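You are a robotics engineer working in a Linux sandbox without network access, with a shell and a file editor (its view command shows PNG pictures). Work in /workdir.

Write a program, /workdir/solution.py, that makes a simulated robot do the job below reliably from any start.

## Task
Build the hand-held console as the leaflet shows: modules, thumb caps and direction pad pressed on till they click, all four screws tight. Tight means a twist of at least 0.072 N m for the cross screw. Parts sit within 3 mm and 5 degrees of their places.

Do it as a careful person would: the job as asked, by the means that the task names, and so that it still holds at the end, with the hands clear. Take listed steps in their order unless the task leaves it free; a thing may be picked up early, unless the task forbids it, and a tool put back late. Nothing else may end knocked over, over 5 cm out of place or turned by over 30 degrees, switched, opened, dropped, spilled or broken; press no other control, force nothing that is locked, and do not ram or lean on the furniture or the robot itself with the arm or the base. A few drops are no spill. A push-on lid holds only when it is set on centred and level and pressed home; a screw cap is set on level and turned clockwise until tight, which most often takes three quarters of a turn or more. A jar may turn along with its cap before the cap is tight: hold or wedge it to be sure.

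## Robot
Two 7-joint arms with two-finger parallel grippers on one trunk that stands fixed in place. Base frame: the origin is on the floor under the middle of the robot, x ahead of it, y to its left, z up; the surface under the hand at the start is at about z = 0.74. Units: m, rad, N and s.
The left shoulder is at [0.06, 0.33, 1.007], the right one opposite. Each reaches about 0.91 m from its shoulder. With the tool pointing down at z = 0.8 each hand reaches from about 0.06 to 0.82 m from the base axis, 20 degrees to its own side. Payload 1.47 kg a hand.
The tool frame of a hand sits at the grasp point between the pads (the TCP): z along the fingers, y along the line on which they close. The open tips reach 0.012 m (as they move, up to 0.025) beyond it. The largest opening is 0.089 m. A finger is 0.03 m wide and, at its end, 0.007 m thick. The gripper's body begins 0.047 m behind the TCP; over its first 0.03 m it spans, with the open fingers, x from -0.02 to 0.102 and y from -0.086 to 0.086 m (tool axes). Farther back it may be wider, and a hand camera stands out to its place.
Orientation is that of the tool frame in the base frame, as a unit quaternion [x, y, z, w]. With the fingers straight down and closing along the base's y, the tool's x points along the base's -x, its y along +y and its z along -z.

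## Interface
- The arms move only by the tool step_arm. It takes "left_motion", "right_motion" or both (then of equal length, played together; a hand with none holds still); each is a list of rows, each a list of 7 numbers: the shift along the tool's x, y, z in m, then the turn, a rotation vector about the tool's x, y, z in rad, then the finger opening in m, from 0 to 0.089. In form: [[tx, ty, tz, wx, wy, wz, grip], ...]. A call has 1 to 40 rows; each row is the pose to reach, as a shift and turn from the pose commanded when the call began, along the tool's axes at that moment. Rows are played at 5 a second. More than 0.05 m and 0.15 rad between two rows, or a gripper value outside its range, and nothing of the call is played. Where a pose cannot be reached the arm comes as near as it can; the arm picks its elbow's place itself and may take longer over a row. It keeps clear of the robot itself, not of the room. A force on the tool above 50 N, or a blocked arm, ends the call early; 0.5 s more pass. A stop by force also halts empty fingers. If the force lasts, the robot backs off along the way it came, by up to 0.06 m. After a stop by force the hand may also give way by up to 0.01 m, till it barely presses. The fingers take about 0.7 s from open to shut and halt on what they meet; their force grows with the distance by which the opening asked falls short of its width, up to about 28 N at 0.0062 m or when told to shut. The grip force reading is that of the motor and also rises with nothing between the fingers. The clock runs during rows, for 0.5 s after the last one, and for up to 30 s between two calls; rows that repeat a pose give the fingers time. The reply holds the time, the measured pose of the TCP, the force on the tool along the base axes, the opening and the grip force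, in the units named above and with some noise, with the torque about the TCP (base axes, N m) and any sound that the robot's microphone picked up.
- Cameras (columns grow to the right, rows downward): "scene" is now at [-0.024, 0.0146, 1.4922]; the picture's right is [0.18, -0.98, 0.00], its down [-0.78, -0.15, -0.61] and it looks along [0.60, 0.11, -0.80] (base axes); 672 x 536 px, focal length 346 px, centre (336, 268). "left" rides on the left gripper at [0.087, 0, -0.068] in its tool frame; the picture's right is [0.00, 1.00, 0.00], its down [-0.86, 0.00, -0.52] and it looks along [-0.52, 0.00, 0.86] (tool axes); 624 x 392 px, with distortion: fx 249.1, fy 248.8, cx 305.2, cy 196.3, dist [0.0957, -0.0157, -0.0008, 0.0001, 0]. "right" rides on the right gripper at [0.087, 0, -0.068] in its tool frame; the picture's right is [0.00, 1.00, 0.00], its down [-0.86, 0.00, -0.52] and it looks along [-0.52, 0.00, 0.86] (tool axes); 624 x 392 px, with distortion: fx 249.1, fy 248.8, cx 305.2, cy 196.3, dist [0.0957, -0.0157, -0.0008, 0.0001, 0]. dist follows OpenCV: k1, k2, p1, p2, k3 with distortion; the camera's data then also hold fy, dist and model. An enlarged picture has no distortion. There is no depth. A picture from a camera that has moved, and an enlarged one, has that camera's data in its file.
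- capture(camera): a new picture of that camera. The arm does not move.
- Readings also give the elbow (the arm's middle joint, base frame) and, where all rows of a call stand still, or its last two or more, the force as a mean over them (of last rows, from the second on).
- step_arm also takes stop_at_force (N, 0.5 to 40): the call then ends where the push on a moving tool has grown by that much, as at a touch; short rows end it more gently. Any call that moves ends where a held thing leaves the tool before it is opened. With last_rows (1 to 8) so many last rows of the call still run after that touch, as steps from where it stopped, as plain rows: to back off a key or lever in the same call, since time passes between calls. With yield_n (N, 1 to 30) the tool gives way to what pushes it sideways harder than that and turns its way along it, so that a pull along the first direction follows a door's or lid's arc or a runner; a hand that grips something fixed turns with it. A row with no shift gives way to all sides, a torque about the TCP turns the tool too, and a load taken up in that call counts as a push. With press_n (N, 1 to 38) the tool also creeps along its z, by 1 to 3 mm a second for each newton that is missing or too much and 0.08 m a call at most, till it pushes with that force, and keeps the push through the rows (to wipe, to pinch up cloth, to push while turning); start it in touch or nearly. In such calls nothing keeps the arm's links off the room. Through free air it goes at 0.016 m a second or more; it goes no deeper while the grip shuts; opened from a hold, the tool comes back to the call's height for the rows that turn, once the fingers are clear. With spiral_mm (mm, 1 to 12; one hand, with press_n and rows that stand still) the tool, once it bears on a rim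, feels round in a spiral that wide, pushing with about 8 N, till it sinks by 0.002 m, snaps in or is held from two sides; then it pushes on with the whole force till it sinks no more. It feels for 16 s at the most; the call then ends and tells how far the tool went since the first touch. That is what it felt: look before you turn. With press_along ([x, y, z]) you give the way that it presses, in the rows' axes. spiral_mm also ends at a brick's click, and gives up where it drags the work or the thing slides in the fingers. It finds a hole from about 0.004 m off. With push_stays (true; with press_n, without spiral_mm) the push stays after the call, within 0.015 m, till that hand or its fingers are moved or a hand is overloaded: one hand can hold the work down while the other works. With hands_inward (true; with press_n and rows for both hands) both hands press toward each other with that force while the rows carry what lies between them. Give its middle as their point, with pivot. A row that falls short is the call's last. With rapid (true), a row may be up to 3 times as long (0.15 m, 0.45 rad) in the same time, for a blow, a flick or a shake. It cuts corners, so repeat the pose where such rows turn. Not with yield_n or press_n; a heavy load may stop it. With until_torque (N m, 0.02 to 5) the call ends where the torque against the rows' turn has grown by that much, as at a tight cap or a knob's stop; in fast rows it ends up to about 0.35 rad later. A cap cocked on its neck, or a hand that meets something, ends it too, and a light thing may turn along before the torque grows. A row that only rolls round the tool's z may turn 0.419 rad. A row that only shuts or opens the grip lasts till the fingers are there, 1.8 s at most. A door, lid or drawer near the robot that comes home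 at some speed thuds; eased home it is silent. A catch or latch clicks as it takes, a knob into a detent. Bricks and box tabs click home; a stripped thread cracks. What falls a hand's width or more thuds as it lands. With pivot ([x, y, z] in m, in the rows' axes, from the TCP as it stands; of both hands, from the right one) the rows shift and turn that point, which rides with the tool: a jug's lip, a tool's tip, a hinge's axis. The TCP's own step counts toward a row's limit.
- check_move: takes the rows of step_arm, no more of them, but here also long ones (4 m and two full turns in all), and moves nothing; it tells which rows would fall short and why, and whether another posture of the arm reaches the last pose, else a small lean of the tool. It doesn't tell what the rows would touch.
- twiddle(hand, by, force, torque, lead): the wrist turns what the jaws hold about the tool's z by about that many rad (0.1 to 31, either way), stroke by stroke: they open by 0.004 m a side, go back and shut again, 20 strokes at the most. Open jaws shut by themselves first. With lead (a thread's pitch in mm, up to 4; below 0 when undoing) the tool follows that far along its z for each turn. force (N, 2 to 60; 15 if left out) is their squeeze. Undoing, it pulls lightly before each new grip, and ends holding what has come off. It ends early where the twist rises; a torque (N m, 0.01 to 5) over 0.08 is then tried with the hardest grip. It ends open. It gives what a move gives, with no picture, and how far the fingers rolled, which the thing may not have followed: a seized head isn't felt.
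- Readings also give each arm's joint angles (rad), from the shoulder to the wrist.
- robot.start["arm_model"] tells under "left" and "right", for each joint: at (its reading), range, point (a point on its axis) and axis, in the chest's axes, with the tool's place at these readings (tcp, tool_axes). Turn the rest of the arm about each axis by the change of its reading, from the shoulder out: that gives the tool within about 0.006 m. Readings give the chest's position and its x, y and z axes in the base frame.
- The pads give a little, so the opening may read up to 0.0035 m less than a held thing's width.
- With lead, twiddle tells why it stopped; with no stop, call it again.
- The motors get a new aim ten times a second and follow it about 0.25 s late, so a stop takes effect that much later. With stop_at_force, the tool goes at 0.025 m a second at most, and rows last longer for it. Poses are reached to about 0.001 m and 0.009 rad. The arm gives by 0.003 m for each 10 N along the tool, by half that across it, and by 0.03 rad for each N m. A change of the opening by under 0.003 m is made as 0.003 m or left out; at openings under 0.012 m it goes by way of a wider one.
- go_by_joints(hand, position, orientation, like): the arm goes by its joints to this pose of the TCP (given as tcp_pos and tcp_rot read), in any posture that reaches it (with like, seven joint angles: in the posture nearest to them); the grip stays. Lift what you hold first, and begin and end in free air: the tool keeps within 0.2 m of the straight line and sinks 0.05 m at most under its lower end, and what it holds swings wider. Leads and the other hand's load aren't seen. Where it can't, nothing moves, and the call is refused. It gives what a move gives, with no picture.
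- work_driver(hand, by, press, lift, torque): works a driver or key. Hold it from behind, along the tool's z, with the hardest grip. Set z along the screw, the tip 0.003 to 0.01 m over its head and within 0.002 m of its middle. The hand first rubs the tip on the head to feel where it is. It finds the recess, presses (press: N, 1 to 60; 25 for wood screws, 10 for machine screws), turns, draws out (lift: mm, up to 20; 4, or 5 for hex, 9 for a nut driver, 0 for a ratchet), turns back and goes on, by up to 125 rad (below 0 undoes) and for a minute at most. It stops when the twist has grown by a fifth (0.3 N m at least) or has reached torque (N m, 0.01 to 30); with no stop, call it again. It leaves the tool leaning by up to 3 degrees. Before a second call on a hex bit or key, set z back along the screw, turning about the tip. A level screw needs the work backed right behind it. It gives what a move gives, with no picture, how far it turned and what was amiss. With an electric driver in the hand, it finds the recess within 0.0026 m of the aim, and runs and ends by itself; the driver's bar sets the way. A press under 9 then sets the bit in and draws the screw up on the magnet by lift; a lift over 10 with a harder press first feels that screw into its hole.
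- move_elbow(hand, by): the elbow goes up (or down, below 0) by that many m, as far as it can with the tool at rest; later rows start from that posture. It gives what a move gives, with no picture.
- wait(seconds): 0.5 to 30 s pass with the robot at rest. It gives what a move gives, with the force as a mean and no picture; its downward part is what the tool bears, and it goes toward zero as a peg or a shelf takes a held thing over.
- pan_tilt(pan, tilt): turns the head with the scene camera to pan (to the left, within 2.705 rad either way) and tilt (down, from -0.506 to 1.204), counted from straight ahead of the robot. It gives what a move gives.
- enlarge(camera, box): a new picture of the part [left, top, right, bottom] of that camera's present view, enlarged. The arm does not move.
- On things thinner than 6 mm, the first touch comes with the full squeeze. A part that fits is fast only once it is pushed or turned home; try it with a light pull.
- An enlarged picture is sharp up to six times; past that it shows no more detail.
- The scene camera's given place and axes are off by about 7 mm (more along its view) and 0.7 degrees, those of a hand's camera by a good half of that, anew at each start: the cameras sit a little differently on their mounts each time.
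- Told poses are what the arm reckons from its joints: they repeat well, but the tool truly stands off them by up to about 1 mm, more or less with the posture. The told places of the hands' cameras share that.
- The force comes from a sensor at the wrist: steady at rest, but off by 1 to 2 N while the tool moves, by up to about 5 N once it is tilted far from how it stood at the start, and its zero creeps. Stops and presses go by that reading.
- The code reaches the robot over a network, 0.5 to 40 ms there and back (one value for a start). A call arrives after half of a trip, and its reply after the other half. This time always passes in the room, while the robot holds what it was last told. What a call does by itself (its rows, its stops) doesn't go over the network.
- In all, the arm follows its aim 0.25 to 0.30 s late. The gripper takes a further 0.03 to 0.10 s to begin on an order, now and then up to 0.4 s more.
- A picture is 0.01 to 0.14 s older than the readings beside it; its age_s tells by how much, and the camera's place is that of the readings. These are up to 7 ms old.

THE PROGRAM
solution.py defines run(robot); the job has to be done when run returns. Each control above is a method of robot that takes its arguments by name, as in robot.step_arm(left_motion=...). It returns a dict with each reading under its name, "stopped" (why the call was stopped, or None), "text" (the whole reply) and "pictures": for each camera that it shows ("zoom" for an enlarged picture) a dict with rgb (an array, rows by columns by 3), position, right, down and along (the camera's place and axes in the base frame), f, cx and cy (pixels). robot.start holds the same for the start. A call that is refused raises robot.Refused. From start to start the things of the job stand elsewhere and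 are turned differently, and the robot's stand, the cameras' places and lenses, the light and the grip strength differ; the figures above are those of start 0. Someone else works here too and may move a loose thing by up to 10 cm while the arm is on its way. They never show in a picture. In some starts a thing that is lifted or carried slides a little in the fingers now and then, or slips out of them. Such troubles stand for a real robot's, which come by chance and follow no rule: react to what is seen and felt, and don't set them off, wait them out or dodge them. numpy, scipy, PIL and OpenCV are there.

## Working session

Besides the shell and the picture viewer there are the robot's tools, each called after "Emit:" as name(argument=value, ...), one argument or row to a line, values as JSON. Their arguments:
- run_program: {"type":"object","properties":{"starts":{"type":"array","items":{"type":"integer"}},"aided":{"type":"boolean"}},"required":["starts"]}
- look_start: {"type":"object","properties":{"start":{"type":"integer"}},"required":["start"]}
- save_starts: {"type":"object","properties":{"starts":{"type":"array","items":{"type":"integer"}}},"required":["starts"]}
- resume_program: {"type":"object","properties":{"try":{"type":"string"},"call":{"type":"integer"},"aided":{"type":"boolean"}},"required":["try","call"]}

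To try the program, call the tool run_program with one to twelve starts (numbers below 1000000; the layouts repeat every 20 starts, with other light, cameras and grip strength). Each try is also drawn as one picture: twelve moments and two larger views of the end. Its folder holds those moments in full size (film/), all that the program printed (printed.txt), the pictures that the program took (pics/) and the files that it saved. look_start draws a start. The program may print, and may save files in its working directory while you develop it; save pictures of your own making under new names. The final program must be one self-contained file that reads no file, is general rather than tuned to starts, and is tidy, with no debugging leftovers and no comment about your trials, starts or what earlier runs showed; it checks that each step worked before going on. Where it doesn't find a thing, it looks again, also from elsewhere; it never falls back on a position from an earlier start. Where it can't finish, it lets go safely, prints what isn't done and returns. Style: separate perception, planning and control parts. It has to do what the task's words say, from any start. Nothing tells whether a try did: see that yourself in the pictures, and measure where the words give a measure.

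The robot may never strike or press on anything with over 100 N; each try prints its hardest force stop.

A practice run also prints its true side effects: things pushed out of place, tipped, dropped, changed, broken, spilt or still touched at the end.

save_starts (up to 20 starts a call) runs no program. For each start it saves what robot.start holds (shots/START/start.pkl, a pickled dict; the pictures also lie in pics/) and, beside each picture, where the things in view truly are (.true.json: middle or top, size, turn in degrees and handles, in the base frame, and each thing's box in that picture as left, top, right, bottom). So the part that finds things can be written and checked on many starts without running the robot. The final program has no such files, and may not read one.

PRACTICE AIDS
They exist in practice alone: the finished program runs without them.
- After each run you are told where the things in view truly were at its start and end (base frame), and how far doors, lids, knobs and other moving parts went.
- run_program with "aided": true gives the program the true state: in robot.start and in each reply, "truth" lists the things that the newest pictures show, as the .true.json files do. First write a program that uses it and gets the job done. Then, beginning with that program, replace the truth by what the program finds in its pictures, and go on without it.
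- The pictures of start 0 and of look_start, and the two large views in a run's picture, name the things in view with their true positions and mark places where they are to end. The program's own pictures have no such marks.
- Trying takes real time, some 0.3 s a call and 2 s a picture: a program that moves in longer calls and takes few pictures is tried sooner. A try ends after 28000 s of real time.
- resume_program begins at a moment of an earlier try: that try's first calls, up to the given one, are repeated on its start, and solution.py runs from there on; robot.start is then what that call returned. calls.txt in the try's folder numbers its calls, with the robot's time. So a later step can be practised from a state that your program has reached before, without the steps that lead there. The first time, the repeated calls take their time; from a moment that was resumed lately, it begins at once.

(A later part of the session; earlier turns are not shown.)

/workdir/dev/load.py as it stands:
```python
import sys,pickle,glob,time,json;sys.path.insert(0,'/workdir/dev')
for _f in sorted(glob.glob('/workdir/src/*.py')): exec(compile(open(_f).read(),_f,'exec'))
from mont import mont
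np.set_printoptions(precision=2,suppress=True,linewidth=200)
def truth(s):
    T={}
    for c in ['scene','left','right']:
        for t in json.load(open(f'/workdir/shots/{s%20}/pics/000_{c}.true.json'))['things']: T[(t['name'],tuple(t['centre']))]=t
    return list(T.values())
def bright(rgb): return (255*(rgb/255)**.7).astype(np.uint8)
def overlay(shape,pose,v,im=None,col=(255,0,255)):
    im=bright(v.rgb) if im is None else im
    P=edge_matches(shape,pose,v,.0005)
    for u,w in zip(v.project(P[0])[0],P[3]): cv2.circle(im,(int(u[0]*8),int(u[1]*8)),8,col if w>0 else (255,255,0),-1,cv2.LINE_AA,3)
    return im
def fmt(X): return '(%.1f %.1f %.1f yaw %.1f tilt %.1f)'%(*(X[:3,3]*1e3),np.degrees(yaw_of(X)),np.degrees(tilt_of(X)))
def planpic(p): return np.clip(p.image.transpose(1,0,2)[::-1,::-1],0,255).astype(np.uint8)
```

```bash
cd /workdir; cat src/c_vision.py; cat src/a_geometry.py | grep -n "^def " ; cat dev/harness.py dev/m1.py dev/m2.py
```

```text
# ======================================================================== perception: pictures and edges

FEWEST_EDGES = 20


def disc(diameter):
    size = max(1, int(diameter)) | 1
    return cv2.getStructuringElement(cv2.MORPH_ELLIPSE, (size, size))


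class View:
    """One picture without distortion, with the place of its camera."""

    def __init__(self, picture, mount=None, covers=()):
        axes = Rotation.from_matrix(np.c_[picture["right"], picture["down"], picture["along"]]).as_matrix()
        self.told = frame(axes, picture["position"])
        self.mount = np.eye(4) if mount is None else mount
        self.focal = float(picture["f"])
        self.centre = np.array([picture["cx"], picture["cy"]]) - 0.5
        self.rgb = np.asarray(picture["rgb"])
        gain = 120.0 / np.clip(np.percentile(self.rgb, 70), 60, 200)
        self.image = cv2.GaussianBlur(np.sqrt(self.rgb.astype(np.float32) * np.float32(255 * gain)), (0, 0), 0.9)
        self.covers = list(covers)
        change = np.linalg.norm(self.image[:, 2:] - self.image[:, :-2], axis=2) / 2
        self.grain = float(np.percentile(change, 30))

    @property
    def camera(self):
        return self.told @ self.mount

    @property
    def eye(self):
        return self.camera[:3, 3]

    def project(self, points):
        local = apply(inverse(self.camera), points)
        depth = np.maximum(local[..., 2], 1e-3)
        return local[..., :2] / depth[..., None] * self.focal + self.centre, depth

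    def on_plane(self, pixels, height):
        pixels = np.asarray(pixels, float)
        rays = np.concatenate([(pixels - self.centre) / self.focal, np.ones_like(pixels[..., :1])], axis=-1)
        rays = rays @ self.camera[:3, :3].T
        return self.eye + rays * ((height - self.eye[2]) / rays[..., 2:])

    def inside(self, pixels, margin=4):
        rows, columns = self.image.shape[:2]
        return np.all((pixels >= margin) & (pixels <= [columns - 1 - margin, rows - 1 - margin]), axis=-1)

    def sample(self, pixels, image=None):
        pixels = np.asarray(pixels, np.float32)
        grid = pixels.reshape(pixels.shape[0], -1, 2)
        values = cv2.remap(self.image if image is None else image, grid, None, cv2.INTER_LINEAR,
                           borderMode=cv2.BORDER_REPLICATE)
        return values.reshape(pixels.shape[:-1] + (-1,))

    def masked(self, pixels):
        """Which pixels show the robot's own fingers."""
        if not self.covers:
            return np.zeros(pixels.shape[:-1], bool)
        mask = np.zeros(self.image.shape[:2], np.uint8)
        signs = np.array(list(itertools.product((-1, 1), (-1, 1), (0, 1))))
        for solids, pose in self.covers:
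            for x, y, hx, hy, bottom, top, _ in solids:
                corners = [x, y, bottom] + signs * [hx, hy, top - bottom]
                outline = np.clip(self.project(apply(pose, corners))[0], -2e4, 2e4).astype(np.int32)
                cv2.fillConvexPoly(mask, cv2.convexHull(outline), 255)
        return self.sample(pixels, cv2.dilate(mask, np.ones((9, 9), np.uint8)))[..., 0] > 0


class Plan:
    """The pictures redrawn from above on a level plane: rows run along y, columns along x."""

    def __init__(self, views, low, high, height, step):
        self.low, self.step, self.height, self.eye = np.array(low, float), step, height, views[0].eye
        xs, ys = (np.arange(a, b + step / 2, step) for a, b in zip(low, high))
        self.points = np.stack([*np.meshgrid(xs, ys), np.full((len(ys), len(xs)), height)], axis=-1)
        total = np.zeros(self.points.shape, np.float32)
        weight = np.zeros(self.points.shape[:2], np.float32)
        for view in views:
            pixels, depth = view.project(self.points)
            rows, columns = view.image.shape[:2]
            inward = np.minimum(pixels, [columns - 1, rows - 1] - pixels).min(axis=-1)
            share = np.clip(inward, 0, 40).astype(np.float32)
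            if not share.any():
                continue
            spread = 0.45 * step * view.focal / np.median(depth)
            image = cv2.GaussianBlur(view.image, (0, 0), spread) if spread > 0.8 else view.image
            share *= ~view.masked(pixels)
            total += view.sample(pixels, image) * share[..., None]
            weight += share
        self.valid = cv2.erode((weight > 0).astype(np.uint8), np.ones((3, 3), np.uint8)) > 0
        self.image = total / np.maximum(weight, 1e-6)[..., None]

    def cells(self, points):
        cells = np.round((np.asarray(points)[..., :2] - self.low) / self.step).astype(int)
        return np.clip(cells[..., 1], 0, self.valid.shape[0] - 1), np.clip(cells[..., 0], 0, self.valid.shape[1] - 1)

    def covered_by(self, shape, pose, margin):
        """The cells that a part hides from the camera."""
        mask = np.zeros(self.valid.shape, np.uint8)
        square = np.array(list(itertools.product((-1, 1), (-1, 1))))
        ring = np.array([(np.cos(a), np.sin(a)) for a in np.arange(16) * np.pi / 8])
        for x, y, hx, hy, bottom, top, is_round in shape.solids:
            rim = (ring if is_round else square) * [hx, hy] + [x, y]
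            corners = apply(pose, [(*point, z) for point in rim for z in (0, top)])
            corners = self.eye + (corners - self.eye) * ((self.height - self.eye[2]) / (corners[:, 2:] - self.eye[2]))
            cells = np.round((corners[:, :2] - self.low) / self.step).astype(np.int32)
            cv2.fillConvexPoly(mask, cv2.convexHull(cells), 1)
        return cv2.dilate(mask, disc(2 * margin / self.step)) > 0

    def tensor(self):
        gx, gy = (cv2.Sobel(self.image, cv2.CV_32F, *order, scale=0.125) * self.valid[..., None]
                  for order in ((1, 0), (0, 1)))
        return (gx * gx).sum(axis=2), (gy * gy).sum(axis=2), (gx * gy).sum(axis=2)

    def directions(self):
        """Edge directions as doubled angles, of length 1 at a clear edge and 0 on a plain surface."""
        xx, yy, xy = self.tensor()
        floor = max(2.5, 4 * np.sqrt(np.percentile((xx + yy)[self.valid], 30))) if self.valid.any() else 1.0
        thin = cv2.GaussianBlur(xx + yy, (0, 0), 1.0) * 0.5
        field = np.dstack([xx - yy, 2 * xy]) / (0.5 * (xx + yy) + thin + floor ** 2)[..., None]
        return field[..., 0] + 1j * field[..., 1]


def search(shape, views, low, high, base, step, yaws, count=3):
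    """The level poses between two corners at which the shape's edges agree best with the pictures."""
    top = shape.seen == ALWAYS
    levels = np.round(shape.points[:, 2] / (1.5 * step)).astype(int)
    margin = int(shape.radius / step) + 3
    low, high = np.array(low, float), np.array(high, float)
    fields = {level: Plan(views, low - margin * step, high + margin * step,
                          base + shape.points[top & (levels == level), 2].mean(), step).directions()
              for level in set(levels[top])}
    rows, columns = np.array(next(iter(fields.values())).shape) - 2 * margin
    fields = {level: np.ascontiguousarray(field.astype(np.complex64)) for level, field in fields.items()}
    weights = shape.weights[top] / shape.weights[top].sum()
    angles = np.arctan2(shape.normals[top, 1], shape.normals[top, 0])
    scores = np.empty((len(yaws), rows, columns), np.float32)
    for score, yaw in zip(scores, yaws):
        cells = np.round(apply(turn_z(yaw), shape.points[top])[:, :2] / step).astype(int) + margin
        total = np.zeros((rows, columns), np.complex64)
        for (i, j), level, factor in zip(cells, levels[top], weights * np.exp(-2j * (angles + yaw))):
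            total += np.complex64(factor) * fields[level][j:j + rows, i:i + columns]
        score[:] = total.real
    found = []
    near = max(2, int(0.25 * shape.size[:2].min() / step))
    for _ in range(count):
        k, j, i = np.unravel_index(np.argmax(scores), scores.shape)
        if scores[k, j, i] <= 0:
            break
        found.append((float(scores[k, j, i]), flat(*(low + step * np.array([i, j])), base, yaws[k])))
        alike = np.abs(wrap(np.array(yaws) - yaws[k], shape.period or 1e-6)) < 0.6
        scores[alike, max(0, j - near):j + near + 1, max(0, i - near):i + near + 1] = -1
    return found


def edge_matches(shape, pose, view, reach, blockers=()):
    """Looks across each visible edge point for the edge in the picture.

    Returns the points, the direction in which a point's shift changes its miss, the misses, the weights
    (zero where no edge shows) and the weight of all points that ought to show.
    """
    points, tangents, visible = shape.edges(pose, view.eye)
    pixels, depth = view.project(points)
    visible = visible & view.inside(pixels)
    for solids, place in [(shape.solids, pose), *view.covers, *blockers]:
        if visible.any() and len(solids):
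            visible[visible] = ~hidden(points[visible], view.eye, solids, place)
    if not visible.any():
        return np.zeros((0, 3)), np.zeros((0, 3)), np.zeros(0), np.zeros(0), 0.0
    points, pixels, depth = points[visible], pixels[visible], depth[visible]
    along = unit(view.project(points + 1e-4 * tangents[visible])[0] - pixels)
    across = np.c_[-along[:, 1], along[:, 0]]
    span = max(2, int(np.ceil(reach * view.focal / np.median(depth))))
    steps = np.arange(-span - 1, span + 2)
    grid = (pixels[:, None, None] + steps[:, None, None] * across[:, None, None]
            + np.array([-2.0, 0.0, 2.0])[:, None] * along[:, None, None])
    strip = view.sample(grid)
    profile = strip.mean(axis=2)
    lengthwise = np.linalg.norm(strip[:, 2:-2, 2] - strip[:, 2:-2, 0], axis=2) / 4
    change = np.linalg.norm(profile[:, 2:] - profile[:, :-2], axis=2) / 2
    before, peak, after = change[:, :-2], change[:, 1:-1], change[:, 2:]
    floor = max(1.2, 1.8 * view.grain)
    crest = (peak >= before) & (peak >= after) & (lengthwise < 0.45 * peak)
    merit = np.sqrt(peak) * np.exp(-0.8 * (steps[2:-2] / span) ** 2) * crest
    best = np.arange(len(points)), np.argmax(merit, axis=1)
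    bend = np.minimum(before[best] - 2 * peak[best] + after[best], -1e-6)
    offset = steps[2:-2][best[1]] + np.clip(0.5 * (before[best] - after[best]) / bend, -0.5, 0.5)
    clear = (merit[best] > 0) * np.clip(peak[best] / floor - 1, 0, 1)
    slope = np.c_[across, -np.sum(across * (pixels - view.centre), axis=1) / view.focal]
    weights = shape.weights[visible]
    return points, slope @ view.camera[:3, :3].T, offset * depth / view.focal, weights * clear, float(weights.sum())


class Fit:
    """A fitted pose, the share and the amount of the expected edges that agree with it, and its covariance."""

    def __init__(self, pose, quality, support, covariance):
        self.pose, self.quality, self.support, self.covariance = pose, quality, support, covariance


def fit(shape, pose, views, spread, reaches, blockers=()):
    """Moves the shape onto its edges. `spread` is the doubt about the pose, along and about its own axes."""
    start, stiffness = pose, 1 / np.array(spread, float) ** 2
    pixel = min(np.linalg.norm(view.eye - pose[:3, 3]) / view.focal for view in views)
    for reach in reaches:
        found = [edge_matches(shape, pose, view, reach, blockers) for view in views]
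        points, slopes, misses, weights = (np.concatenate([f[k] for f in found]) for k in range(4))
        slopes, arms = slopes @ pose[:3, :3], apply(inverse(pose), points)
        jacobian = np.c_[slopes, np.cross(arms, slopes)]
        scale = max(reach / 3, 0.6 * pixel)
        gone, change = untwist(inverse(start) @ pose), np.zeros(6)
        for _ in range(6):
            robust = weights / (1 + ((misses - jacobian @ change) / scale) ** 2) / (2 * scale) ** 2
            normal = (jacobian.T * robust) @ jacobian + np.diag(stiffness)
            change = np.linalg.solve(normal, (jacobian.T * robust) @ misses - stiffness * gone)
        pose = pose @ twist(change)
    tolerance = max(0.3 * MM, 1.0 * pixel)
    found = [edge_matches(shape, pose, view, 1.5 * tolerance, blockers) for view in views]
    agree = sum(float(np.sum(f[3] * (np.abs(f[2]) < tolerance))) for f in found)
    return Fit(pose, agree / max(sum(f[4] for f in found), FEWEST_EDGES), agree, np.linalg.inv(normal))


def camera_mount(sightings):
    """How a hand's camera truly sits against its told place, from fits of one still part seen from many sides.

    A sighting is the told camera frame, the mount assumed so far and the fit. Returns the mount, the part's
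    pose and how far each sighting is left from it.
    """
    told = [sighting[0] for sighting in sightings]
    seen = [inverse(camera @ mount) @ result.pose for camera, mount, result in sightings]
    posture = np.diag([0.3 * MM] * 3 + [0.0015] * 3) ** 2
    weights = [np.linalg.cholesky(np.linalg.inv(result.covariance + posture)).T for _, _, result in sightings]
    start = sightings[0][2].pose

    def gaps(unknown):
        part = start @ twist(unknown[6:])
        return [untwist(inverse(camera @ twist(unknown[:6]) @ local) @ part) for camera, local in zip(told, seen)]

    def misses(unknown):
        scaled = [weight @ gap for weight, gap in zip(weights, gaps(unknown))]
        return np.concatenate([*scaled, unknown[:6] / ([0.005] * 3 + [0.008] * 3)])

    unknown = least_squares(misses, np.zeros(12), x_scale=0.001, loss="soft_l1").x
    return twist(unknown[:6]), start @ twist(unknown[6:]), [np.linalg.norm(gap[:3]) for gap in gaps(unknown)]


def head_mount(landmarks):
    """How the head camera truly sits. A landmark is its told frame, a point in its own axes and that point's true place."""
    def misses(unknown):
        gaps = [np.cross(unit(seen), apply(inverse(told @ twist(unknown)), place)) / 0.002 for told, seen, place in landmarks]
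        return np.concatenate([*(gap / (1 + gap @ gap / 4) ** 0.25 for gap in gaps), unknown / ([0.007] * 3 + [0.01] * 3)])
    return twist(least_squares(misses, np.zeros(6), x_scale=0.001).x)
19:def unit(v):
24:def wrap(angle, period=2 * np.pi):
28:def rotation(axis, angle):
34:def frame(rot=None, pos=(0, 0, 0)):
41:def shift(x=0.0, y=0.0, z=0.0):
45:def turn_x(angle):
49:def turn_y(angle):
53:def turn_z(angle):
57:def flat(x, y, z, yaw):
61:def twist(six):
66:def untwist(t):
70:def inverse(t):
74:def apply(t, points):
78:def yaw_of(t):
82:def tilt_of(t):
86:def levelled(t):
90:def spun(pose, toward):
96:def apart(a, b):


# ---------------- dev harness
import sys, glob, pickle, time, traceback, os, re
np.set_printoptions(precision=2, suppress=True, linewidth=220)
_LOG = open('log.txt', 'w', buffering=1)
_print = print
def print(*a):
    _print(*a, file=_LOG)
    if not str(a[0]).startswith(('short by', 'seated', 'tug', 'head at', 'driven', 'twists')): _SAID.append(' '.join(map(str, a)))
_SAID = []
def log(*a): _print(*a, file=_LOG)
def fmt(X): return '(%.1f %.1f %.1f yaw %.1f tilt %.1f)' % (*(X[:3, 3] * 1e3), np.degrees(yaw_of(X)), np.degrees(tilt_of(X)))
SHAPES = {s.name + ('*' if isinstance(s, Turned) else ''): s for s in globals().values() if isinstance(s, Shape)}
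class Spy:
    def __init__(s, r, n=0): s.r = r; s.n = n; s.start = r.start; s.Refused = r.Refused; s.t = time.time(); s.truth = {}; s.pics = 0
    def __getattr__(s, name):
        f = getattr(s.r, name)
        def call(**k):
            t = time.time()
            try: o = f(**k)
            except s.Refused as e: log('  REFUSED', name, e); s.n += COUNT_REFUSED; raise
            s.n += 1
            for x in o.get('truth', []) or []: s.truth.setdefault(x['name'], []).append(x)
            if name in ('enlarge', 'capture'):
                for p in o['pictures'].values(): p['n'] = s.n
                return o
            side = k.get('hand') or ('left' if 'left_motion' in k else 'right')
            rows = k.get(side + '_motion'); rest = {a: b for a, b in k.items() if not a.endswith('motion') and a not in ('hand', 'position', 'orientation', 'like')}
            extra = ' | '.join(l for l in o['text'].split('\n') if l.strip() and not re.match(r'(time|left_|right_|chest|head pan|truth|left joints allow|right joints allow)', l))
            R = Rotation.from_quat(o[side + '_tcp_rot']).as_matrix()
            log('  #%d t%.0f r%.1f %s %s' % (s.n, o['time'], time.time() - t, name[:4], side[0]), '%dx%s' % (len(rows), np.array(rows[-1]) * 1e3) if rows else np.array(o[side + '_joint angles']), rest or '',
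                'p', np.array(o[side + '_tcp_pos']) * 1e3, 'F', np.array(o[side + '_force']), 'M', np.array(o[side + '_moment']) * 1e3, 'w%.1f g%.0f' % (o[side + '_grip_width'] * 1e3, o[side + '_grasp_force']), extra[:400], 'STOP:' + o['stopped'] if o.get('stopped') else '')
            return o
        return call
COUNT_REFUSED = 1
_view = View.__init__
def _vinit(s, picture, *a, **k): _view(s, picture, *a, **k); s.n = picture.get('n', 0); s.picture = picture
View.__init__ = _vinit
_FITS = []
_T0 = time.time()
def _show(x): return x.name if isinstance(x, Shape) else x.side if isinstance(x, Hand) else x.shape.name if isinstance(x, (Step, Found)) else fmt(x) if getattr(x, 'shape', 0) == (4, 4) else ('way %.2f %s' % (x.cost, x.hand.side if x.hand else '') + (' w%.0f slant %.2f' % (x.grip.width * 1e3, x.grip.slant) if x.grip else '') + (' to ' + fmt(x.goal) if x.goal is not None else '')) if isinstance(x, Way) else ''
def _wrap(C, name):
    f = getattr(C, name)
    def g(s, *a, **k):
        if C is not Planner: log('>', name, *map(_show, a), '[%.0fs]' % (time.time() - _T0))
        r = f(s, *a, **k)
        if C is Planner and getattr(a[1], 'clutter', 0) is not None: log('>', name, _show(r))
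        return r
    setattr(C, name, g)
for _C in (Workshop, Lookout, Handler, Fitter, Fastener):
    for _n in [n for n in vars(_C) if n[0] != '_' and n not in ('use', 'photograph_seat', 'holder', 'tip_height', 'persist', 'tasks', 'fitting', 'driver_back', 'work_through', 'hover_over') and not n.startswith('sight') and callable(getattr(_C, n))]: _wrap(_C, _n)
_wrap(Planner, 'to_seat'); _wrap(Planner, 'to_relay')
_depth = [0]
def _spyfit(name):
    f = globals()[name]
    def g(shape, *a, **k):
        _depth[0] += 1
        try: r = f(shape, *a, **k)
        finally: _depth[0] -= 1
        if _depth[0] == 0:
            views = next(x for x in a if isinstance(x, list) and x and isinstance(x[0], View))
            rating, res = (r[0] if r else (0, None)) if isinstance(r, list) else r if isinstance(r, tuple) else (-1, r)
            if res is not None and len(views[0].covers):
                log('   ', name, shape.name, [v.n for v in views], fmt(res.pose), 'q%.2f s%.0f' % (res.quality, res.support), 'rating %.2f' % rating if rating >= 0 else '',
                    'moved', untwist(inverse(a[1]) @ res.pose @ inverse(a[0])) * 1e3 if name == 'held_fit' else untwist(inverse(a[0]) @ res.pose) * 1e3 if getattr(a[0], 'shape', 0) == (4, 4) else '')
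                if len(views[0].covers): _FITS.append((name, [n for n, x in SHAPES.items() if x is shape][0], res.pose, a[0] if getattr(a[0], 'shape', 0) == (4, 4) else None, [(v.n, {k: x for k, x in v.picture.items() if k != 'rgb'}, v.mount, v.covers) for v in views]))
        return r
    globals()[name] = g
for _n in ('fit', 'settle_fit', 'track', 'best_turn', 'recognise', 'held_fit', 'seated_fit'): _spyfit(_n)
_bf = blade_fit
def blade_fit(pose, views, doubt, swinging):
    _depth[0] += 1
    try: r = _bf(pose, views, doubt, swinging)
    finally: _depth[0] -= 1
    log('    blade_fit', [v.n for v in views], 'q%.2f c%.2f' % (r.quality, tip_contrast(r.pose, views)), 'tip moved', apply(inverse(pose) @ r.pose, (0, 0, DRIVER_TIP)) * 1e3 + [0, 0, 103.3])
    _FITS.append(('blade', 'blade*', r.pose, pose, [(v.n, {k: x for k, x in v.picture.items() if k != 'rgb'}, v.mount, v.covers) for v in views]))
    return r
_cm = camera_mount
def camera_mount(s):
    r = _cm(s); log('    mount', untwist(r[0]) * 1e3, fmt(r[1]), np.array(r[2]) * 1e3); return r
_hm = head_mount
def head_mount(l):
    r = _hm(l); log('    head', untwist(r) * 1e3, len(l)); return r
class _P(pickle.Pickler):
    def persistent_id(s, o):
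        if isinstance(o, Spy): return ('robot',)
        if isinstance(o, Shape): return ('shape', [n for n, x in SHAPES.items() if x is o][0])
        if isinstance(o, Survey): return ('survey', [v.picture for v in o.views], o.views[0].mount)
        if isinstance(o, type) and o.__name__ in globals() and globals()[o.__name__] is o and o.__module__ == Workshop.__module__: return ('class', o.__name__)
def checkpoint(shop, tag):
    with open('ck_%s.pkl' % tag, 'wb') as f: _P(f).dump((shop.robot.n, shop))
    log('CHECKPOINT', tag, 'call', shop.robot.n)
def restore(robot, path):
    spy = Spy(robot)
    class U(pickle.Unpickler):
        def persistent_load(s, p):
            return spy if p[0] == 'robot' else SHAPES[p[1]] if p[0] == 'shape' else globals()[p[1]] if p[0] == 'class' else Survey([View(x, *p[2:]) for x in p[1]], BENCH)
    spy.n, shop = U(open(path, 'rb')).load()
    return shop
def resume(robot, path, n=None):
    shop = restore(robot, glob.glob('/workdir/runs/' + path)[0])
    if n: shop.robot.n = n
    if not hasattr(shop, 'handler'):
        shop.handler = Handler(shop.planner, shop.lookout)
        shop.fitter = Fitter(shop.console, shop.planner, shop.lookout, shop.handler)
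        shop.fastener = Fastener(shop.hands, shop.console, shop.planner, shop.lookout, shop.handler)
    if not hasattr(shop.lookout, 'landmarks'): shop.lookout.landmarks = []; shop.lookout.room.half_width = 0.225
    for h in shop.hands:
        if not hasattr(h.arm, 'barred'): a = h.arm; a.barred = []; a.posts = np.array([a.shoulder, a.shoulder * [1, -1, 1], a.shoulder * [-1, 0, 1]])[:, :2]
    if 'left_tcp_pos' in robot.start:
        for h in shop.hands: h.note(robot.start)
    return shop
def go(shop, first=0, last=99):
    tasks = shop.tasks(); persist = Workshop.persist
    def logged(s, action, arguments):
        k = next((k for k, t in enumerate(tasks) if t[1] == action and t[2] == arguments), None)
        if k is not None: log('TASK', k, tasks[k][0])
        ok = persist(s, action, arguments)
        if k is not None and ok: checkpoint(s, k)
        return ok
    Workshop.persist = logged
    rest = shop.work_through(tasks[first:last + 1])
    print('FAILED ' + rest[0][0] if rest else 'DONE')
    Workshop.persist = persist
    if last == 99: shop.stand_down()
def run(robot):
    try: main(robot)
    except Exception: log(traceback.format_exc()); _SAID.append(" < ".join(f.name for f in traceback.extract_tb(sys.exc_info()[2])[::-1] if f.name != "g") + " " + repr(sys.exc_info()[1]))
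    pickle.dump(_FITS, open('fits.pkl', 'wb'))
    _print('\n'.join(_SAID)[-1500:])
def main(robot):
    go(Workshop(Spy(robot)))
def main(robot):
    # resumes at the checkpoint named in dev/ck.txt: "RUN K LAST"
    name, k, last = open('/workdir/dev/ck.txt').read().split()
    Workshop.TRIES = 3
    go(resume(robot, '%s*/ck_%s.pkl' % (name, k)), int(k) + 1, int(last))
```

```bash
cd /workdir; ls runs | tail -8; ./sm 049_start2 | tail -30; ./ln 049_start2 770 850 200
```

```text
045_start0
046_start0
047_start0
048_start0
049_start1
049_start2
049_start4
049_start5
1:T 0 lay out the back shell;ck 91
99:T 1 speaker;119:!the speaker is no longer where it was;sb 0.08;seat 0.05 0.3 0.1 0.94;ck 178
192:T 2 speaker;sb 0.53;seat 0.07 -0.22 0.41 0.96;ck 217
241:T 3 battery;sb -0.42;seat -0.22 -0.13 -1.17 0.91;ck 256
290:T 4 main board;sb 0.58;seat 0.43 -0.03 -0.32 0.87;ck 300
338:T 5 amplifier module;sb 6.87;seat 0.14 -0.01 0.06 0.91;ck 395
432:T 6 processor module;sb 5.85;seat -0.58 0.05 -0.31 0.9;ck 456
500:T 7 screen;sb 0.08;seat 0.5 -0.01 -0.37 0.92;ck 513
559:T 8 front shell;sb 3.09;seat -0.2 -0.79 0.64 0.9;ck 565
613:T 9 screw;sb 0.67;seat -0.03 0.07 0.19 0.66;ck 632
682:T 10 screw;sb -1.18;seat -0.08 -0.16 0.44 0.9;ck 681
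740:T 11 screw;sb 5.34;sb 5.34;795:tug -0.4;811:!the screw slipped out of the fingers;872:!the hand met something on its way down;935:!the hand met something on its way down;997:!the hand met something on its way down;1056:!the hand met something on its way down;
 #704 t774 step r 4x[-0.02 -0.67 -5.96 0. 0. 0. 1.] sf8 p [713.7 -78.9 775.7] F [0.2 -0.5 -1.1] M [70. 20. 30.] w8.4 g28 
 #705 t776 step r 4x[-0.18 -6.61 -58.62 0. 0. 0. 1.] p [713.2 -79.7 834.3] F [-0.3 0.1 -0.7] M [-30. -60. 10.] w8.4 g28 
> offer right screw (106.8 -43.4 46.7 yaw 150.0 tilt 71.3) [573s]
 #706 t777 go_b r [0.31 0.93 0.01 1.02 0.26 1.33 0.3] p [668.7 -69.6 839.2] F [1. 0.2 -1.1] M [0. 170. 60.] w8.4 g28 
 #707 t779 go_b r [0.25 1. 0.02 0.93 0.47 1.57 -0.53] p [623.6 -58.1 843.5] F [0.2 -0.4 -0.5] M [70. 50. -10.] w8.1 g28 
 #708 t781 go_b r [0.21 1.02 0.01 1. 0.71 1.73 -1.41] p [578.2 -46. 848.1] F [0.5 -1.5 0.] M [130. 30. -80.] w8.1 g28 
 #709 t782 go_b r [0.15 0.99 0.04 1.22 0.92 1.79 -2.34] p [533.3 -34.6 850.9] F [0.9 -1.4 -1.5] M [190. 170. -30.] w8.1 g28 
 held_fit screw [710] (518.4 -17.1 829.3 yaw 125.9 tilt 70.8) q0.91 s31 moved [0.3 0.34 0.18 3.07 -14.61 10.64]
 track front shell [711, 712] (417.7 86.0 754.7 yaw -22.7 tilt 0.1) q0.99 s109 moved [0.55 0.99 0.1 1.91 0.92 0.79]
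 #713 t784 step r 2x[-4.23 0.94 31.71 2.19 10.83 -10.15 1.] p [514.4 -12.6 837.4] F [1. -1.6 -1.2] M [180. 150. -50.] w8.1 g28 
 #714 t785 step r 3x[-19.96 -0.23 6.28 -3.08 4.99 -2.56 1.] sf5 p [513.9 -13.7 816.3] F [1.5 -1.3 -1.2] M [170. 180. 40.] w8.1 g28 
 held_fit screw [715] (498.7 4.1 794.9 yaw 126.5 tilt 71.1) q0.75 s27 moved [0.13 0.14 0.07 2.46 -5.8 8.1]
 settle_fit front shell [711, 712, 716, 717] (417.1 86.6 753.9 yaw -22.6 tilt 0.3) q0.71 s162 moved [-0.77 0.34 -0.79 0.72 2.65 0.83]
> lower right screw (514.5 -11.4 805.8 yaw 130.8 tilt 107.4) [582s]
 #718 t786 step r 2x[0 1.] p [513.9 -13.7 816.4] F [1.4 -1.4 -1.3] M [180. 180. 10.] w8.1 g28 
 #719 t787 step r 2x[-2.88 1.07 1.53 -4.87 6.51 -6.45 1.] p [513.9 -12.5 812.8] F [1. -1.6 -1.2] M [170. 150. -60.] w8.1 g28 
 #720 t788 step r 2x[0.27 0.16 -0.38 -3. -1.48 -2.42 1.] p [514. -12.4 813.1] F [0.9 -1.5 -0.9] M [150. 110. -50.] w8.1 g28 
 #721 t790 step r 19x[-6.91 0.07 2.16 0. 0. 0. 1.] sf1.5 p [514.2 -12.4 812.7] F [1.1 -1.2 -0.4] M [140. 120. -20.] w8.1 g28 STOP4
 #722 t790 step r 2x[0 1.] p [514.2 -12.4 812.7] F [1.1 -1.2 -0.6] M [120. 110. 0.] w8.1 g27 
short by 5.34
 #723 t792 step r 18x[-6.53 0.06 2.03 0. 0. 0. 1.] sf1.5 p [514.3 -12.4 812.7] F [1. -1.2 -0.3] M [140. 110. -30.] w8.1 g28 STOP3
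 #724 t792 step r 2x[0 1.] p [514.3 -12.4 812.7] F [1. -1.5 -0.6] M [150. 120. -40.] w8.1 g28 
short by 5.34
 #725 t793 step r 1x[2.1 -0.02 -0.65 0. 0. 0. 1.] p [514.4 -12.3 814.9] F [0.7 -1.3 -0.8] M [130. 90. -50.] w8.1 g28 
 #726 t794 step r 2x[0 1.] p [514.4 -12.3 814.7] F [0.7 -1.3 -0.9] M [140. 100. -50.] w8.1 g28 
tug -0.4
> offer right screw (106.8 -43.4 46.7 yaw 150.0 tilt 71.3) [592s]
 #727 t795 step r 2x[22.31 -0.22 -6.96 0. 0. 0. 1.] p [514.5 -13.1 838.3] F [0.5 -1.2 -1.3] M [170. 130. -50.] w8.1 g28 
 #728 t796 step r 2x[2.44 0.2 -30.17 2.64 -0.46 4.98 1.] p [534.2 -32.7 849.7] F [0.8 -1.2 -1.1] M [150. 130. -30.] w8.1 g28 
 held_fit screw [729] (518.9 -14.6 828.4 yaw 126.1 tilt 71.7) q0.82 s31 moved [0.06 0.1 0.01 1.83 -0.66 5.81]
 track front shell [730, 731] (417.2 85.6 754.2 yaw -22.7 tilt 0.3) q0.96 s103 moved [0.45 -0.9 0.35 4.48 0.15 -1.43]
 #732 t797 step r 2x[-3.04 -1.73 29.85 -2.49 -6.5 -9.26 1.] p [514.4 -14.3 838.5] F [1. -1.5 -1.6] M [210. 190. -30.] w8.1 g28 
 #733 t799 step r 3x[-20.75 -0.08 7.42 1.09 8.65 1.47 1.] sf5 p [512.9 -13.9 815.9] F [0.8 -1.2 -1.] M [140. 130. -40.] w8.1 g28 
 held_fit screw [734] (498.0 4.1 795.0 yaw 127.0 tilt 71.5) q0.72 s27 moved [0.01 0.08 0.01 1.48 -0.57 4.71]
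 settle_fit front shell [730, 731, 735, 736] (417.1 85.9 754.2 yaw -22.8 tilt 0.3) q0.94 s203 moved [-0.15 0.21 0.01 1.38 0.99 -1.3]
> lower right screw (513.9 -12.7 806.3 yaw 133.4 tilt 107.3) [598s]
 #737 t800 step r 2x[0 1.] p [512.9 -13.9 816.2] F [1. -1.2 -1.] M [140. 130. -20.] w8.1 g28 
 #738 t801 step r 2x[-3.03 0.66 0.51 -2.9 -0.28 -5.97 1.] p [514.4 -13.8 813.3] F [0.8 -1.2 -1.] M [140. 120. -40.] w8.1 g28 
 #739 t802 step r 2x[0.02 -0.52 0.57 -2.9 -0.28 -5.97 1.] p [513.2 -13.3 812.8] F [0.8 -1.2 -1.3] M [170. 150. -40.] w8.1 g28 
 #740 t803 step r 2x[0.15 0.01 -0.72 0.32 -2.78 6.5 1.] p [514. -13.5 813.4] F [1. -1. -1.1] M [150. 140. 0.] w8.1 g28 
 #741 t805 step r 19x[-7.2 0. 2.27 0. 0. 0. 1.] sf1.5 p [513.8 -13.1 810.2] F [1.1 -1.6 -0.7] M [130. 110. -30.] w0.0 g23 STOP8
setback: the screw slipped out of the fingers
> take_stock [603s]
> clear_hands [603s]
 #742 t806 step r 2x[0 8.] p [513.9 -13.3 810.2] F [1.1 -1.3 -0.8] M [130. 110. -20.] w8.1 g0 
 #743 t808 step r 4x[0. 0. -12. 0. 0. 0. 8.] p [521.7 -22.5 813.1] F [1.1 -1.1 -0.9] M [130. 130. 20.] w8.1 g0 
 #744 t809 step r 2x[23.05 -0.04 -7.29 0. 0. 0. 8.] p [521.3 -22.4 837.4] F [1. -1.3 -1.1] M [150. 140. -20.] w8.1 g0 
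> look_over_bench [605s]
 #745 t810 go_b r [-0.04 0.27 -0.01 2.13 0.76 1.41 -1.88] p [440.8 -188.3 879.2] F [0.3 -0.7 -1.] M [150. 80. 0.] w8.1 g0 
 #746 t812 go_b r [-0.39 -0.24 -0.04 2.48 0.49 1.33 -1.22] p [360.4 -352.8 919.8] F [0.2 -0.3 -1.3] M [140. 40. 30.] w8.1 g0 
 #747 t814 go_b r [-0.85 -0.45 -0.02 2.47 0.22 1.34 -0.64] p [280.1 -516.7 960.8] F [-0.2 -0.1 -1.1] M [70. -40. 0.] w8.1 g0 
 #748 t815 go_b r [-1.17 -0.33 -0.02 2.28 -0.01 1.2 0.01] p [199.4 -681.2 1001.7] F [0.1 -0.1 -0.1] M [30. 10. 10.] w8.1 g0 
 #749 t816 pan_ r [-1.17 -0.33 -0.02 2.27 -0. 1.2 0.01] {'pan': 0.1, 'tilt': 0.88} p [200. -681.4 1001.4] F [0.3 -0.2 -0.2] M [20. 40. 20.] w8.1 g0 
 head [-2.41 -0.24 3.74 -0.61 -6.1 -1.73] 10
> find_console [614s]
 #759 t822 go_b l [0.01 -0.79 0.02 2.71 -0.17 1.32 1.15] p [291.3 362.4 959.2] F [-0.3 -0.2 1.] M [10. -30. -20.] w88.7 g0 
 #760 t824 go_b l [0.81 -0.02 0.08 2.23 -0.41 1.07 2.03] p [378.6 46.3 919.3] F [0.1 -1.6 1.] M [190. 50. 50.] w88.7 g0 
 track front shell [761, 762] (410.3 90.5 753.4 yaw -22.4 tilt 0.1) q0.86 s719 moved [-1.56 -1.08 -0.85 2.6 0.01 6.39]
> install screw [618s]
> fetch screw [618s]
> find screw [618s]
> inspect screw (498.9 4.9 740.0 yaw 128.1) [618s]
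 #763 t827 go_b l [0.61 0.09 -0.01 2.22 0.12 0.82 0.23] p [434.2 53.2 877.3] F [0. 0.2 0.1] M [-10. 0. -10.] w88.7 g0 
 #764 t829 go_b l [0.48 0.2 0.03 2.29 0.62 0.47 -1.36] p [488. 59.6 834.9] F [0.1 0.6 -1.4] M [-140. 0. -20.] w88.7 g0 
 recognise screw [765, 766] (516.9 33.4 739.6 yaw -23.2) q0.43 s6 rating 0.05 moved 
> look_over_bench [622s]
 #767 t832 go_b l [-0.28 -0.72 -0. 2.84 0.28 0.91 -0.58] p [345.1 369.3 917.] F [0.2 -0.4 -0.7] M [60. 20. 10.] w88.7 g0 
 #768 t834 go_b l [-1.18 -0.33 -0.01 2.28 0. 1.19 0.01] p [201.4 680. 1000.2] F [-0.4 0.2 0.2] M [-20. -40. -10.] w88.7 g0 
 #769 t835 pan_ r [-1.17 -0.33 -0.02 2.27 -0. 1.2 0.01] {'pan': 0.1, 'tilt': 0.88} p [199.8 -681.4 1001.4] F [0. 0. -0.4] M [-10. -10. 20.] w8.1 g0 
 head [-2.41 -0.24 3.74 -0.61 -6.1 -1.73] 10
> candidates screw [629s]
> inspect screw (598.8 157.6 740.0 yaw 0.0) [630s]
 #779 t839 go_b l [-0.42 -0.46 -0.02 2.67 0.29 0.82 -0.6] p [387. 442.1 918.6] F [0.4 -0.3 -0.5] M [50. 30. -10.] w88.7 g0 
 #780 t840 go_b l [0.17 0.25 0.02 2.22 0.59 0.48 -1.31] p [570.6 204.2 834.8] F [0.6 0.2 -1.] M [-60. 50. -30.] w88.7 g0 
 recognise screw [781, 782] (597.8 155.4 739.8 yaw -103.0) q0.67 s59 rating 0.67 moved 
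 best_turn screw [783] (597.7 156.2 739.9 yaw -103.0) q0.69 s31 rating 0.69 moved [-0.77 -0.27 0.18 0. 0. 0.17]
> to_seat way 0.48 left w9 slant 0.00 to (491.6 3.3 785.9 yaw -142.2 tilt 71.2)
> pick screw way 0.48 left w9 slant 0.00 to (491.6 3.3 785.9 yaw -142.2 tilt 71.2) [635s]
 #784 t844 go_b l [0.27 0.5 -0.02 1.82 0.02 0.83 -1.57] p [608.1 192.4 817.6] F [0. 0.1 0.6] M [10. 0. -10.] w88.7 g0 
 #785 t845 step l 2x[0 19.] p [608. 192.5 817.7] F [-0.2 -0.2 0.3] M [40. -20. -10.] w18.8 g0 
 track screw [786] (598.7 155.7 739.6 yaw -107.5) q0.81 s35 moved [0.22 1.1 -0.32 0. 0. -78.37]
```

```bash
cd /workdir; ./ln 049_start2 850 1060 170 | grep -v " #" | cut -c1-190 | head -70; ./ln 049_start2 862 872 200; cat dev/fv.py | head -40; python3 dev/fv.py 049_start2 710 715 734 765
```

```text
 track screw [786] (598.7 155.7 739.6 yaw -107.5) q0.81 s35 moved [0.22 1.1 -0.32 0. 0. -78.37]
 settle_fit screw [786, 790] (598.7 155.6 739.9 yaw -106.8) q0.82 s63 moved [0.08 0.04 0.33 0. 0. 13.12]
 settle_fit screw [790] (598.7 155.5 740.1 yaw -104.9) q0.92 s31 moved [0.1 -0.04 0.12 0. 0. 32.23]
> offer left screw (108.4 -49.5 46.7 yaw -120.0 tilt 71.3) [643s]
 held_fit screw [802] (514.1 20.2 828.4 yaw -142.0 tilt 70.3) q0.80 s27 moved [-0.45 -0.16 0.12 0.16 -10.85 0.65]
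 track front shell [803, 804] (410.6 90.6 753.6 yaw -22.7 tilt 0.1) q0.69 s31 moved [0.23 0.26 0.17 -1.22 1.69 -5.33]
setback: the hand met something on its way down
> take_stock [650s]
> clear_hands [650s]
> look_over_bench [651s]
 head [-2.41 -0.24 3.74 -0.61 -6.1 -1.73] 10
> find_console [662s]
 track front shell [823, 824] (410.2 90.7 753.5 yaw -22.5 tilt 0.2) q0.88 s726 moved [-2.67 -1.08 -0.06 3.19 0.17 3.32]
> put_down left (464.0 -68.0 740.0 yaw -30.0) [667s]
 held_fit screw [826] (464.2 -68.0 806.5 yaw -30.2 tilt 0.6) q0.68 s27 moved [0.04 0.01 0.13 1.17 -10.85 3.69]
> install screw [678s]
> fetch screw [678s]
> find screw [678s]
> inspect screw (463.9 -67.7 739.7 yaw -30.0 tilt 0.1) [678s]
 recognise screw [841, 842] (464.3 -68.3 740.5 yaw -30.0) q0.95 s84 rating 0.95 moved 
 best_turn screw [843] (464.4 -68.2 740.7 yaw -29.9) q0.98 s44 rating 0.98 moved [-0.01 0.02 0.18 0. 0. 2.63]
> to_seat way 0.44 right w9 slant 0.00 to (491.3 8.8 786.0 yaw 143.0 tilt 71.4)
> pick screw way 0.44 right w9 slant 0.00 to (491.3 8.8 786.0 yaw 143.0 tilt 71.4) [686s]
 track screw [846] (464.7 -68.6 740.9 yaw -17.3) q0.85 s35 moved [0.52 -0.16 0.14 0. 0. 218.87]
 settle_fit screw [846, 850] (464.4 -68.0 739.6 yaw -14.4) q0.75 s56 moved [-0.53 0.49 -1.22 0. 0. 52.1]
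 settle_fit screw [850] (464.5 -67.5 739.7 yaw -25.0) q1.10 s38 moved [0. 0.57 0.04 0. 0. -185.94]
> offer right screw (106.3 -44.5 46.7 yaw 165.0 tilt 71.3) [696s]
 held_fit screw [862] (515.0 -9.1 827.7 yaw 140.5 tilt 71.2) q0.83 s32 moved [-1.28 0.8 0.03 5.5 -2.34 16.21]
 track front shell [863, 864] (412.0 90.8 754.4 yaw -22.5 tilt 0.1) q0.86 s112 moved [1.58 0.77 0.87 1.08 2.11 -0.13]
setback: the hand met something on its way down
> take_stock [704s]
> clear_hands [704s]
> look_over_bench [705s]
 head [-2.41 -0.24 3.74 -0.61 -6.1 -1.73] 10
> find_console [714s]
 track front shell [884, 885] (410.4 90.4 753.4 yaw -22.5 tilt 0.1) q0.87 s714 moved [-1.36 -0.96 -0.92 1.5 0.64 -0.22]
> put_down right (464.0 -76.0 740.0 yaw 30.0) [722s]
 held_fit screw [890] (463.8 -77.3 805.8 yaw 29.7 tilt 0.5) q0.78 s30 moved [-0.29 0.06 -0.1 0.72 7.4 2.6]
> install screw [733s]
> fetch screw [733s]
> find screw [733s]
> inspect screw (464.9 -75.3 738.4 yaw 30.2 tilt 0.3) [733s]
 recognise screw [899, 900] (465.5 -75.1 740.6 yaw 18.3) q1.11 s98 rating 1.11 moved 
 best_turn screw [901] (465.5 -75.0 741.2 yaw 18.8) q1.11 s49 rating 1.11 moved [0.01 0.04 0.56 0. 0. 8.64]
> to_seat way 0.35 right w9 slant 0.00 to (491.5 8.5 786.0 yaw 142.7 tilt 71.4)
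> pick screw way 0.35 right w9 slant 0.00 to (491.5 8.5 786.0 yaw 142.7 tilt 71.4) [738s]
 track screw [904] (466.4 -74.0 741.7 yaw 17.6) q1.05 s43 moved [1.11 0.71 0.54 0. 0. -21.6]
 settle_fit screw [904, 908] (465.9 -74.1 740.4 yaw 17.4) q0.93 s69 moved [-0.46 0.02 -1.36 0. 0. -3.]
 settle_fit screw [908] (465.7 -74.1 740.1 yaw 16.3) q1.06 s36 moved [-0.17 0.1 -0.26 0. 0. -18.78]
> offer right screw (106.3 -44.5 46.7 yaw 165.0 tilt 71.3) [749s]
 held_fit screw [921] (514.5 -9.1 826.7 yaw 142.9 tilt 71.0) q0.78 s27 moved [-1.59 0.06 0.06 0.4 -5.24 1.17]
 track front shell [922, 923] (412.0 90.9 754.2 yaw -22.6 tilt 0.2) q0.88 s112 moved [1.36 1.07 0.76 3.15 1.95 -0.28]
setback: the hand met something on its way down
> take_stock [757s]
> clear_hands [757s]
> look_over_bench [758s]
 head [-2.41 -0.24 3.74 -0.61 -6.1 -1.73] 10
> find_console [768s]
 track front shell [942, 943] (409.6 90.6 753.3 yaw -22.6 tilt 0.1) q0.88 s715 moved [-2.16 -1.18 -0.86 0.7 1.42 -0.38]
> put_down right (464.0 -76.0 740.0 yaw 30.0) [774s]
 held_fit screw [948] (463.0 -76.7 805.7 yaw 30.3 tilt 0.4) q0.85 s29 moved [-0.25 -0.08 -0.13 -1.01 9.85 -2.95]
> install screw [786s]
> fetch screw [786s]
> find screw [786s]
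> inspect screw (463.6 -76.2 738.6 yaw 30.2 tilt 0.3) [786s]
 recognise screw [957, 958] (464.3 -75.9 740.6 yaw 30.2) q1.11 s99 rating 1.11 moved 
 best_turn screw [959] (464.2 -75.9 740.8 yaw 30.1) q1.12 s50 rating 1.12 moved [-0.02 -0. 0.2 0. 0. -0.87]
> to_seat way 0.34 right w9 slant 0.00 to (490.7 8.7 785.8 yaw 142.5 tilt 71.4)
> pick screw way 0.34 right w9 slant 0.00 to (490.7 8.7 785.8 yaw 142.5 tilt 71.4) [791s]
 track screw [962] (465.0 -75.9 740.8 yaw 31.9) q0.97 s42 moved [0.64 -0.4 0.05 0. 0. 31.19]
 #797 t861 step l 5x[-0.48 -0.15 -60.43 0. 0. 0. 1.] p [596.2 144.3 833.] F [0. -0.2 0.3] M [40. 0. -10.] w8.7 g28 
> offer left screw (108.4 -49.5 46.7 yaw -120.0 tilt 71.3) [643s]
 #798 t862 go_b l [0.29 0.62 0.03 1.54 0.2 1.21 -1.69] p [581.3 115.8 837.8] F [-0.4 0.9 0.2] M [-120. -60. 40.] w8.7 g28 
 #799 t863 go_b l [0.26 0.77 0. 1.32 0.43 1.5 -1.91] p [565.1 88. 841.6] F [-0.3 1.6 0.5] M [-170. -80. 130.] w8.7 g28 
 #800 t864 go_b l [0.2 0.94 0.05 1.13 0.62 1.73 -2.11] p [548.2 60. 844.4] F [-0.9 2.7 0.2] M [-200. -120. 320.] w8.7 g28 
 #801 t865 go_b l [0.17 1.12 0.06 0.98 0.83 1.92 -2.35] p [531.9 32.9 848.8] F [-1.1 3. 1.1] M [-20. -190. 420.] w8.7 g27 
 held_fit screw [802] (514.1 20.2 828.4 yaw -142.0 tilt 70.3) q0.80 s27 moved [-0.45 -0.16 0.12 0.16 -10.85 0.65]
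 track front shell [803, 804] (410.6 90.6 753.6 yaw -22.7 tilt 0.1) q0.69 s31 moved [0.23 0.26 0.17 -1.22 1.69 -5.33]
 #805 t866 step l 2x[-3.09 0.08 30.81 -3.07 19.14 4. 1.] p [510.3 15.7 835.1] F [-1. 3. 0.8] M [-40. -150. 410.] w8.7 g28 
 #806 t868 step l 3x[-19.41 0.66 6.87 -5.7 -0.88 -0.92 1.] sf5 p [509.5 16. 817.6] F [-0.8 2.8 0.8] M [-20. -150. 390.] w8.7 g28 STOP3
setback: the hand met something on its way down
exec(open('/workdir/dev/load.py').read())
from PIL import Image
import os
SHAPES = {s.name + ('*' if isinstance(s, Turned) else ''): s for s in list(globals().values()) if isinstance(s, Shape)}
def load_fits(run):
    run=glob.glob(f'/workdir/runs/{run}*')[0]
    F=pickle.load(open(run+'/fits.pkl','rb'));files=sorted(glob.glob(run+'/pics/*.png'))
    index={}
    for f in files:
        j=json.load(open(f[:-4]+'.json'))
        j=j.get('camera',j) if isinstance(j.get('camera'),dict) else j
        index.setdefault((tuple(np.round(j['position'],4)),round(j['cx'],1),round(j['cy'],1)),[]).append(f)
    def views(entry):
        out=[]
        for n,p,m,c in entry[4]:
            fs=index[(tuple(np.round(p['position'],4)),round(p['cx'],1),round(p['cy'],1))]
            v=View(dict(p,rgb=np.array(Image.open(fs[-1]).convert('RGB'))),m,c);v.n=n;out.append(v)
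        return out
    return F,views
def last_with(F,n): return [e for e in F if any(v[0]==n for v in e[4])]
if __name__=='__main__' and len(sys.argv)>2:
    F,views=load_fits(sys.argv[1]);ims=[]
    for n in map(int,sys.argv[2:]):
        E=last_with(F,n);v=[v for v in views(E[-1]) if v.n==n][0];im=None
        for k,(name,e) in enumerate({e[1]:e for e in E}.items()):
            sh,X=SHAPES[name],e[2]
            if isinstance(sh,Lying): sh,X=sh.body,X@sh.own
            im=overlay(sh,X,v,im,[(255,0,255),(0,255,0),(0,128,255)][k%3])
        cv2.putText(im,str(n),(5,20),0,.6,(255,255,0),2);ims.append(im)
    mont(ims,'/workdir/pics/m.png',2 if len(ims)<5 else 3,1 if len(ims)<5 else .8)
```

View /workdir/pics/m.png

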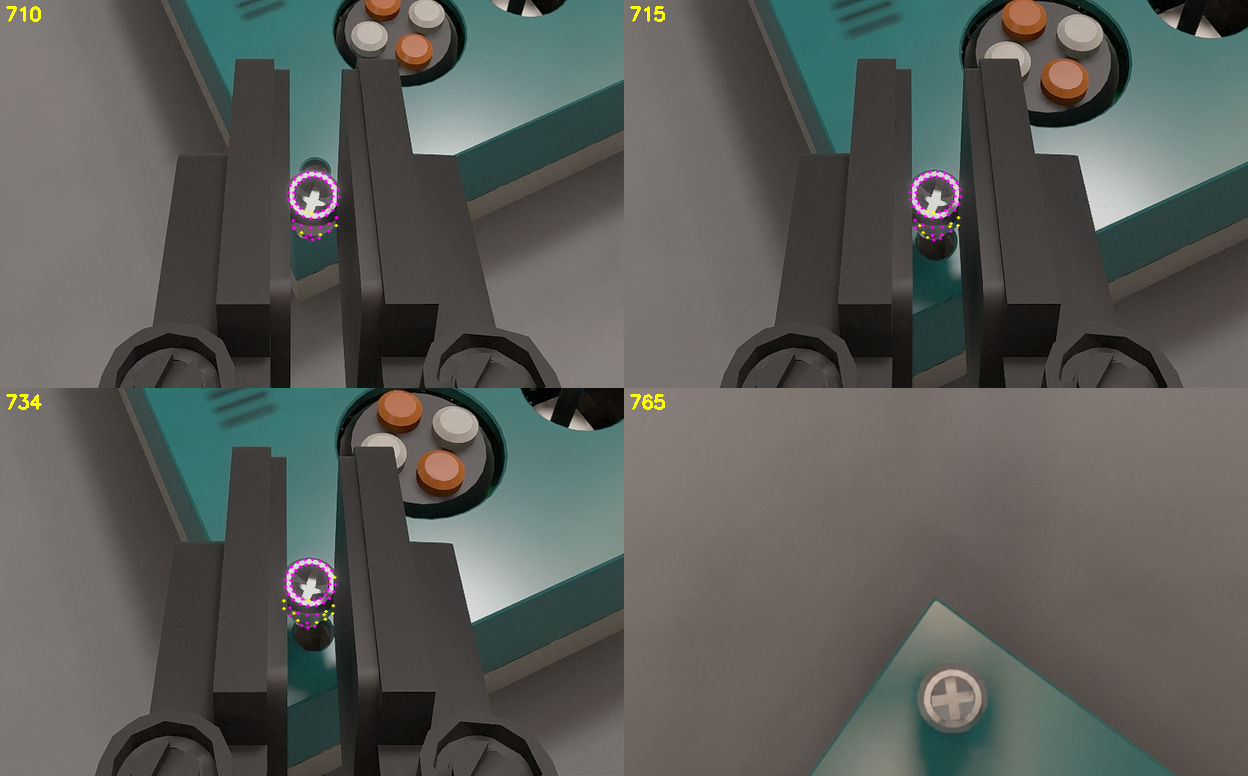

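```bash
cd /workdir; ./sm 049_start4 | cut -c1-330; grep -n "slipped" runs/049_start4/log.txt
```

```text
1:T 0 lay out the back shell;ck 113
121:T 1 speaker;sb 0.09;seat 0.19 -0.41 0.11 0.97;ck 152
169:T 2 speaker;206:!the speaker slipped out of the fingers;253: REFUSED go_by_joints it found no way there; nothing moved;sb 0.17;seat -0.15 -0.15 0. 0.91;ck 282
309:T 3 battery;333:!the battery slipped out of the fingers;371:!the battery is no longer where it was;sb 5.29;sb 5.29;tug 0.199;sb 4.81;sb 1.31;seat 0.53 0.84 -0.02 0.87;ck 440
477:T 4 main board;sb 3.37;sb 0.77;seat -0.06 0.27 -0.22 0.84;ck 493
534:T 5 amplifier module;sb 6.68;seat -0.59 0.02 0.37 0.97;ck 554
603:T 6 processor module;sb 6.39;seat -0.43 -0.44 -0.52 0.97;ck 663
715:T 7 screen;sb -0.81;seat -0.04 -0.32 -0.3 0.95;ck 715
770:T 8 front shell;sb 3.21;seat -0.05 -0.15 0.7 0.93;ck 764
822:T 9 screw;sb 0.64;seat 0.05 0.1 0.32 0.95;ck 832
892:T 10 screw;sb -0.76;seat 0.34 0.22 0.05 0.94;ck 882
951:T 11 screw;sb 0.3;seat -0.18 -0.11 -0.07 0.88;ck 937
1015:T 12 screw;sb 0.57;seat -0.04 0.33 0.37 0.8;ck 985
1072:T 13 tighten;head 0.0;driven False -43.2 [ 7.8 0.13 177.29];1160:!the screw is not driven home;head 6.6;driven True 0.9 [ 5.1 1.17 176.95];ck 1151
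1239:T 14 tighten;head 6.0;driven True -2.9 [ 2.54 0.44 172.77];ck 1204
1298:T 15 tighten;head 6.9;driven True 1.2 [ 3.43 0.39 169.53];ck 1259
1359:T 16 tighten;head 6.8;driven True -2.9 [ 3.61 0.43 169.29];ck 1313
1419:T 17 put the screwdriver back;ck 1350
1455:T 18 direction pad;sb 0.88;seat -0.21 0.12 -0.75 0.98;ck 1396
1510:T 19 thumb cap;sb 2.09;seat 0.1 0.13 0.85 1.0;ck 1438
1561:T 20 thumb cap;sb 1.58;seat 0.01 -0.28 1. 0.88;ck 1485;
206:setback: the speaker slipped out of the fingers
333:setback: the battery slipped out of the fingers
```

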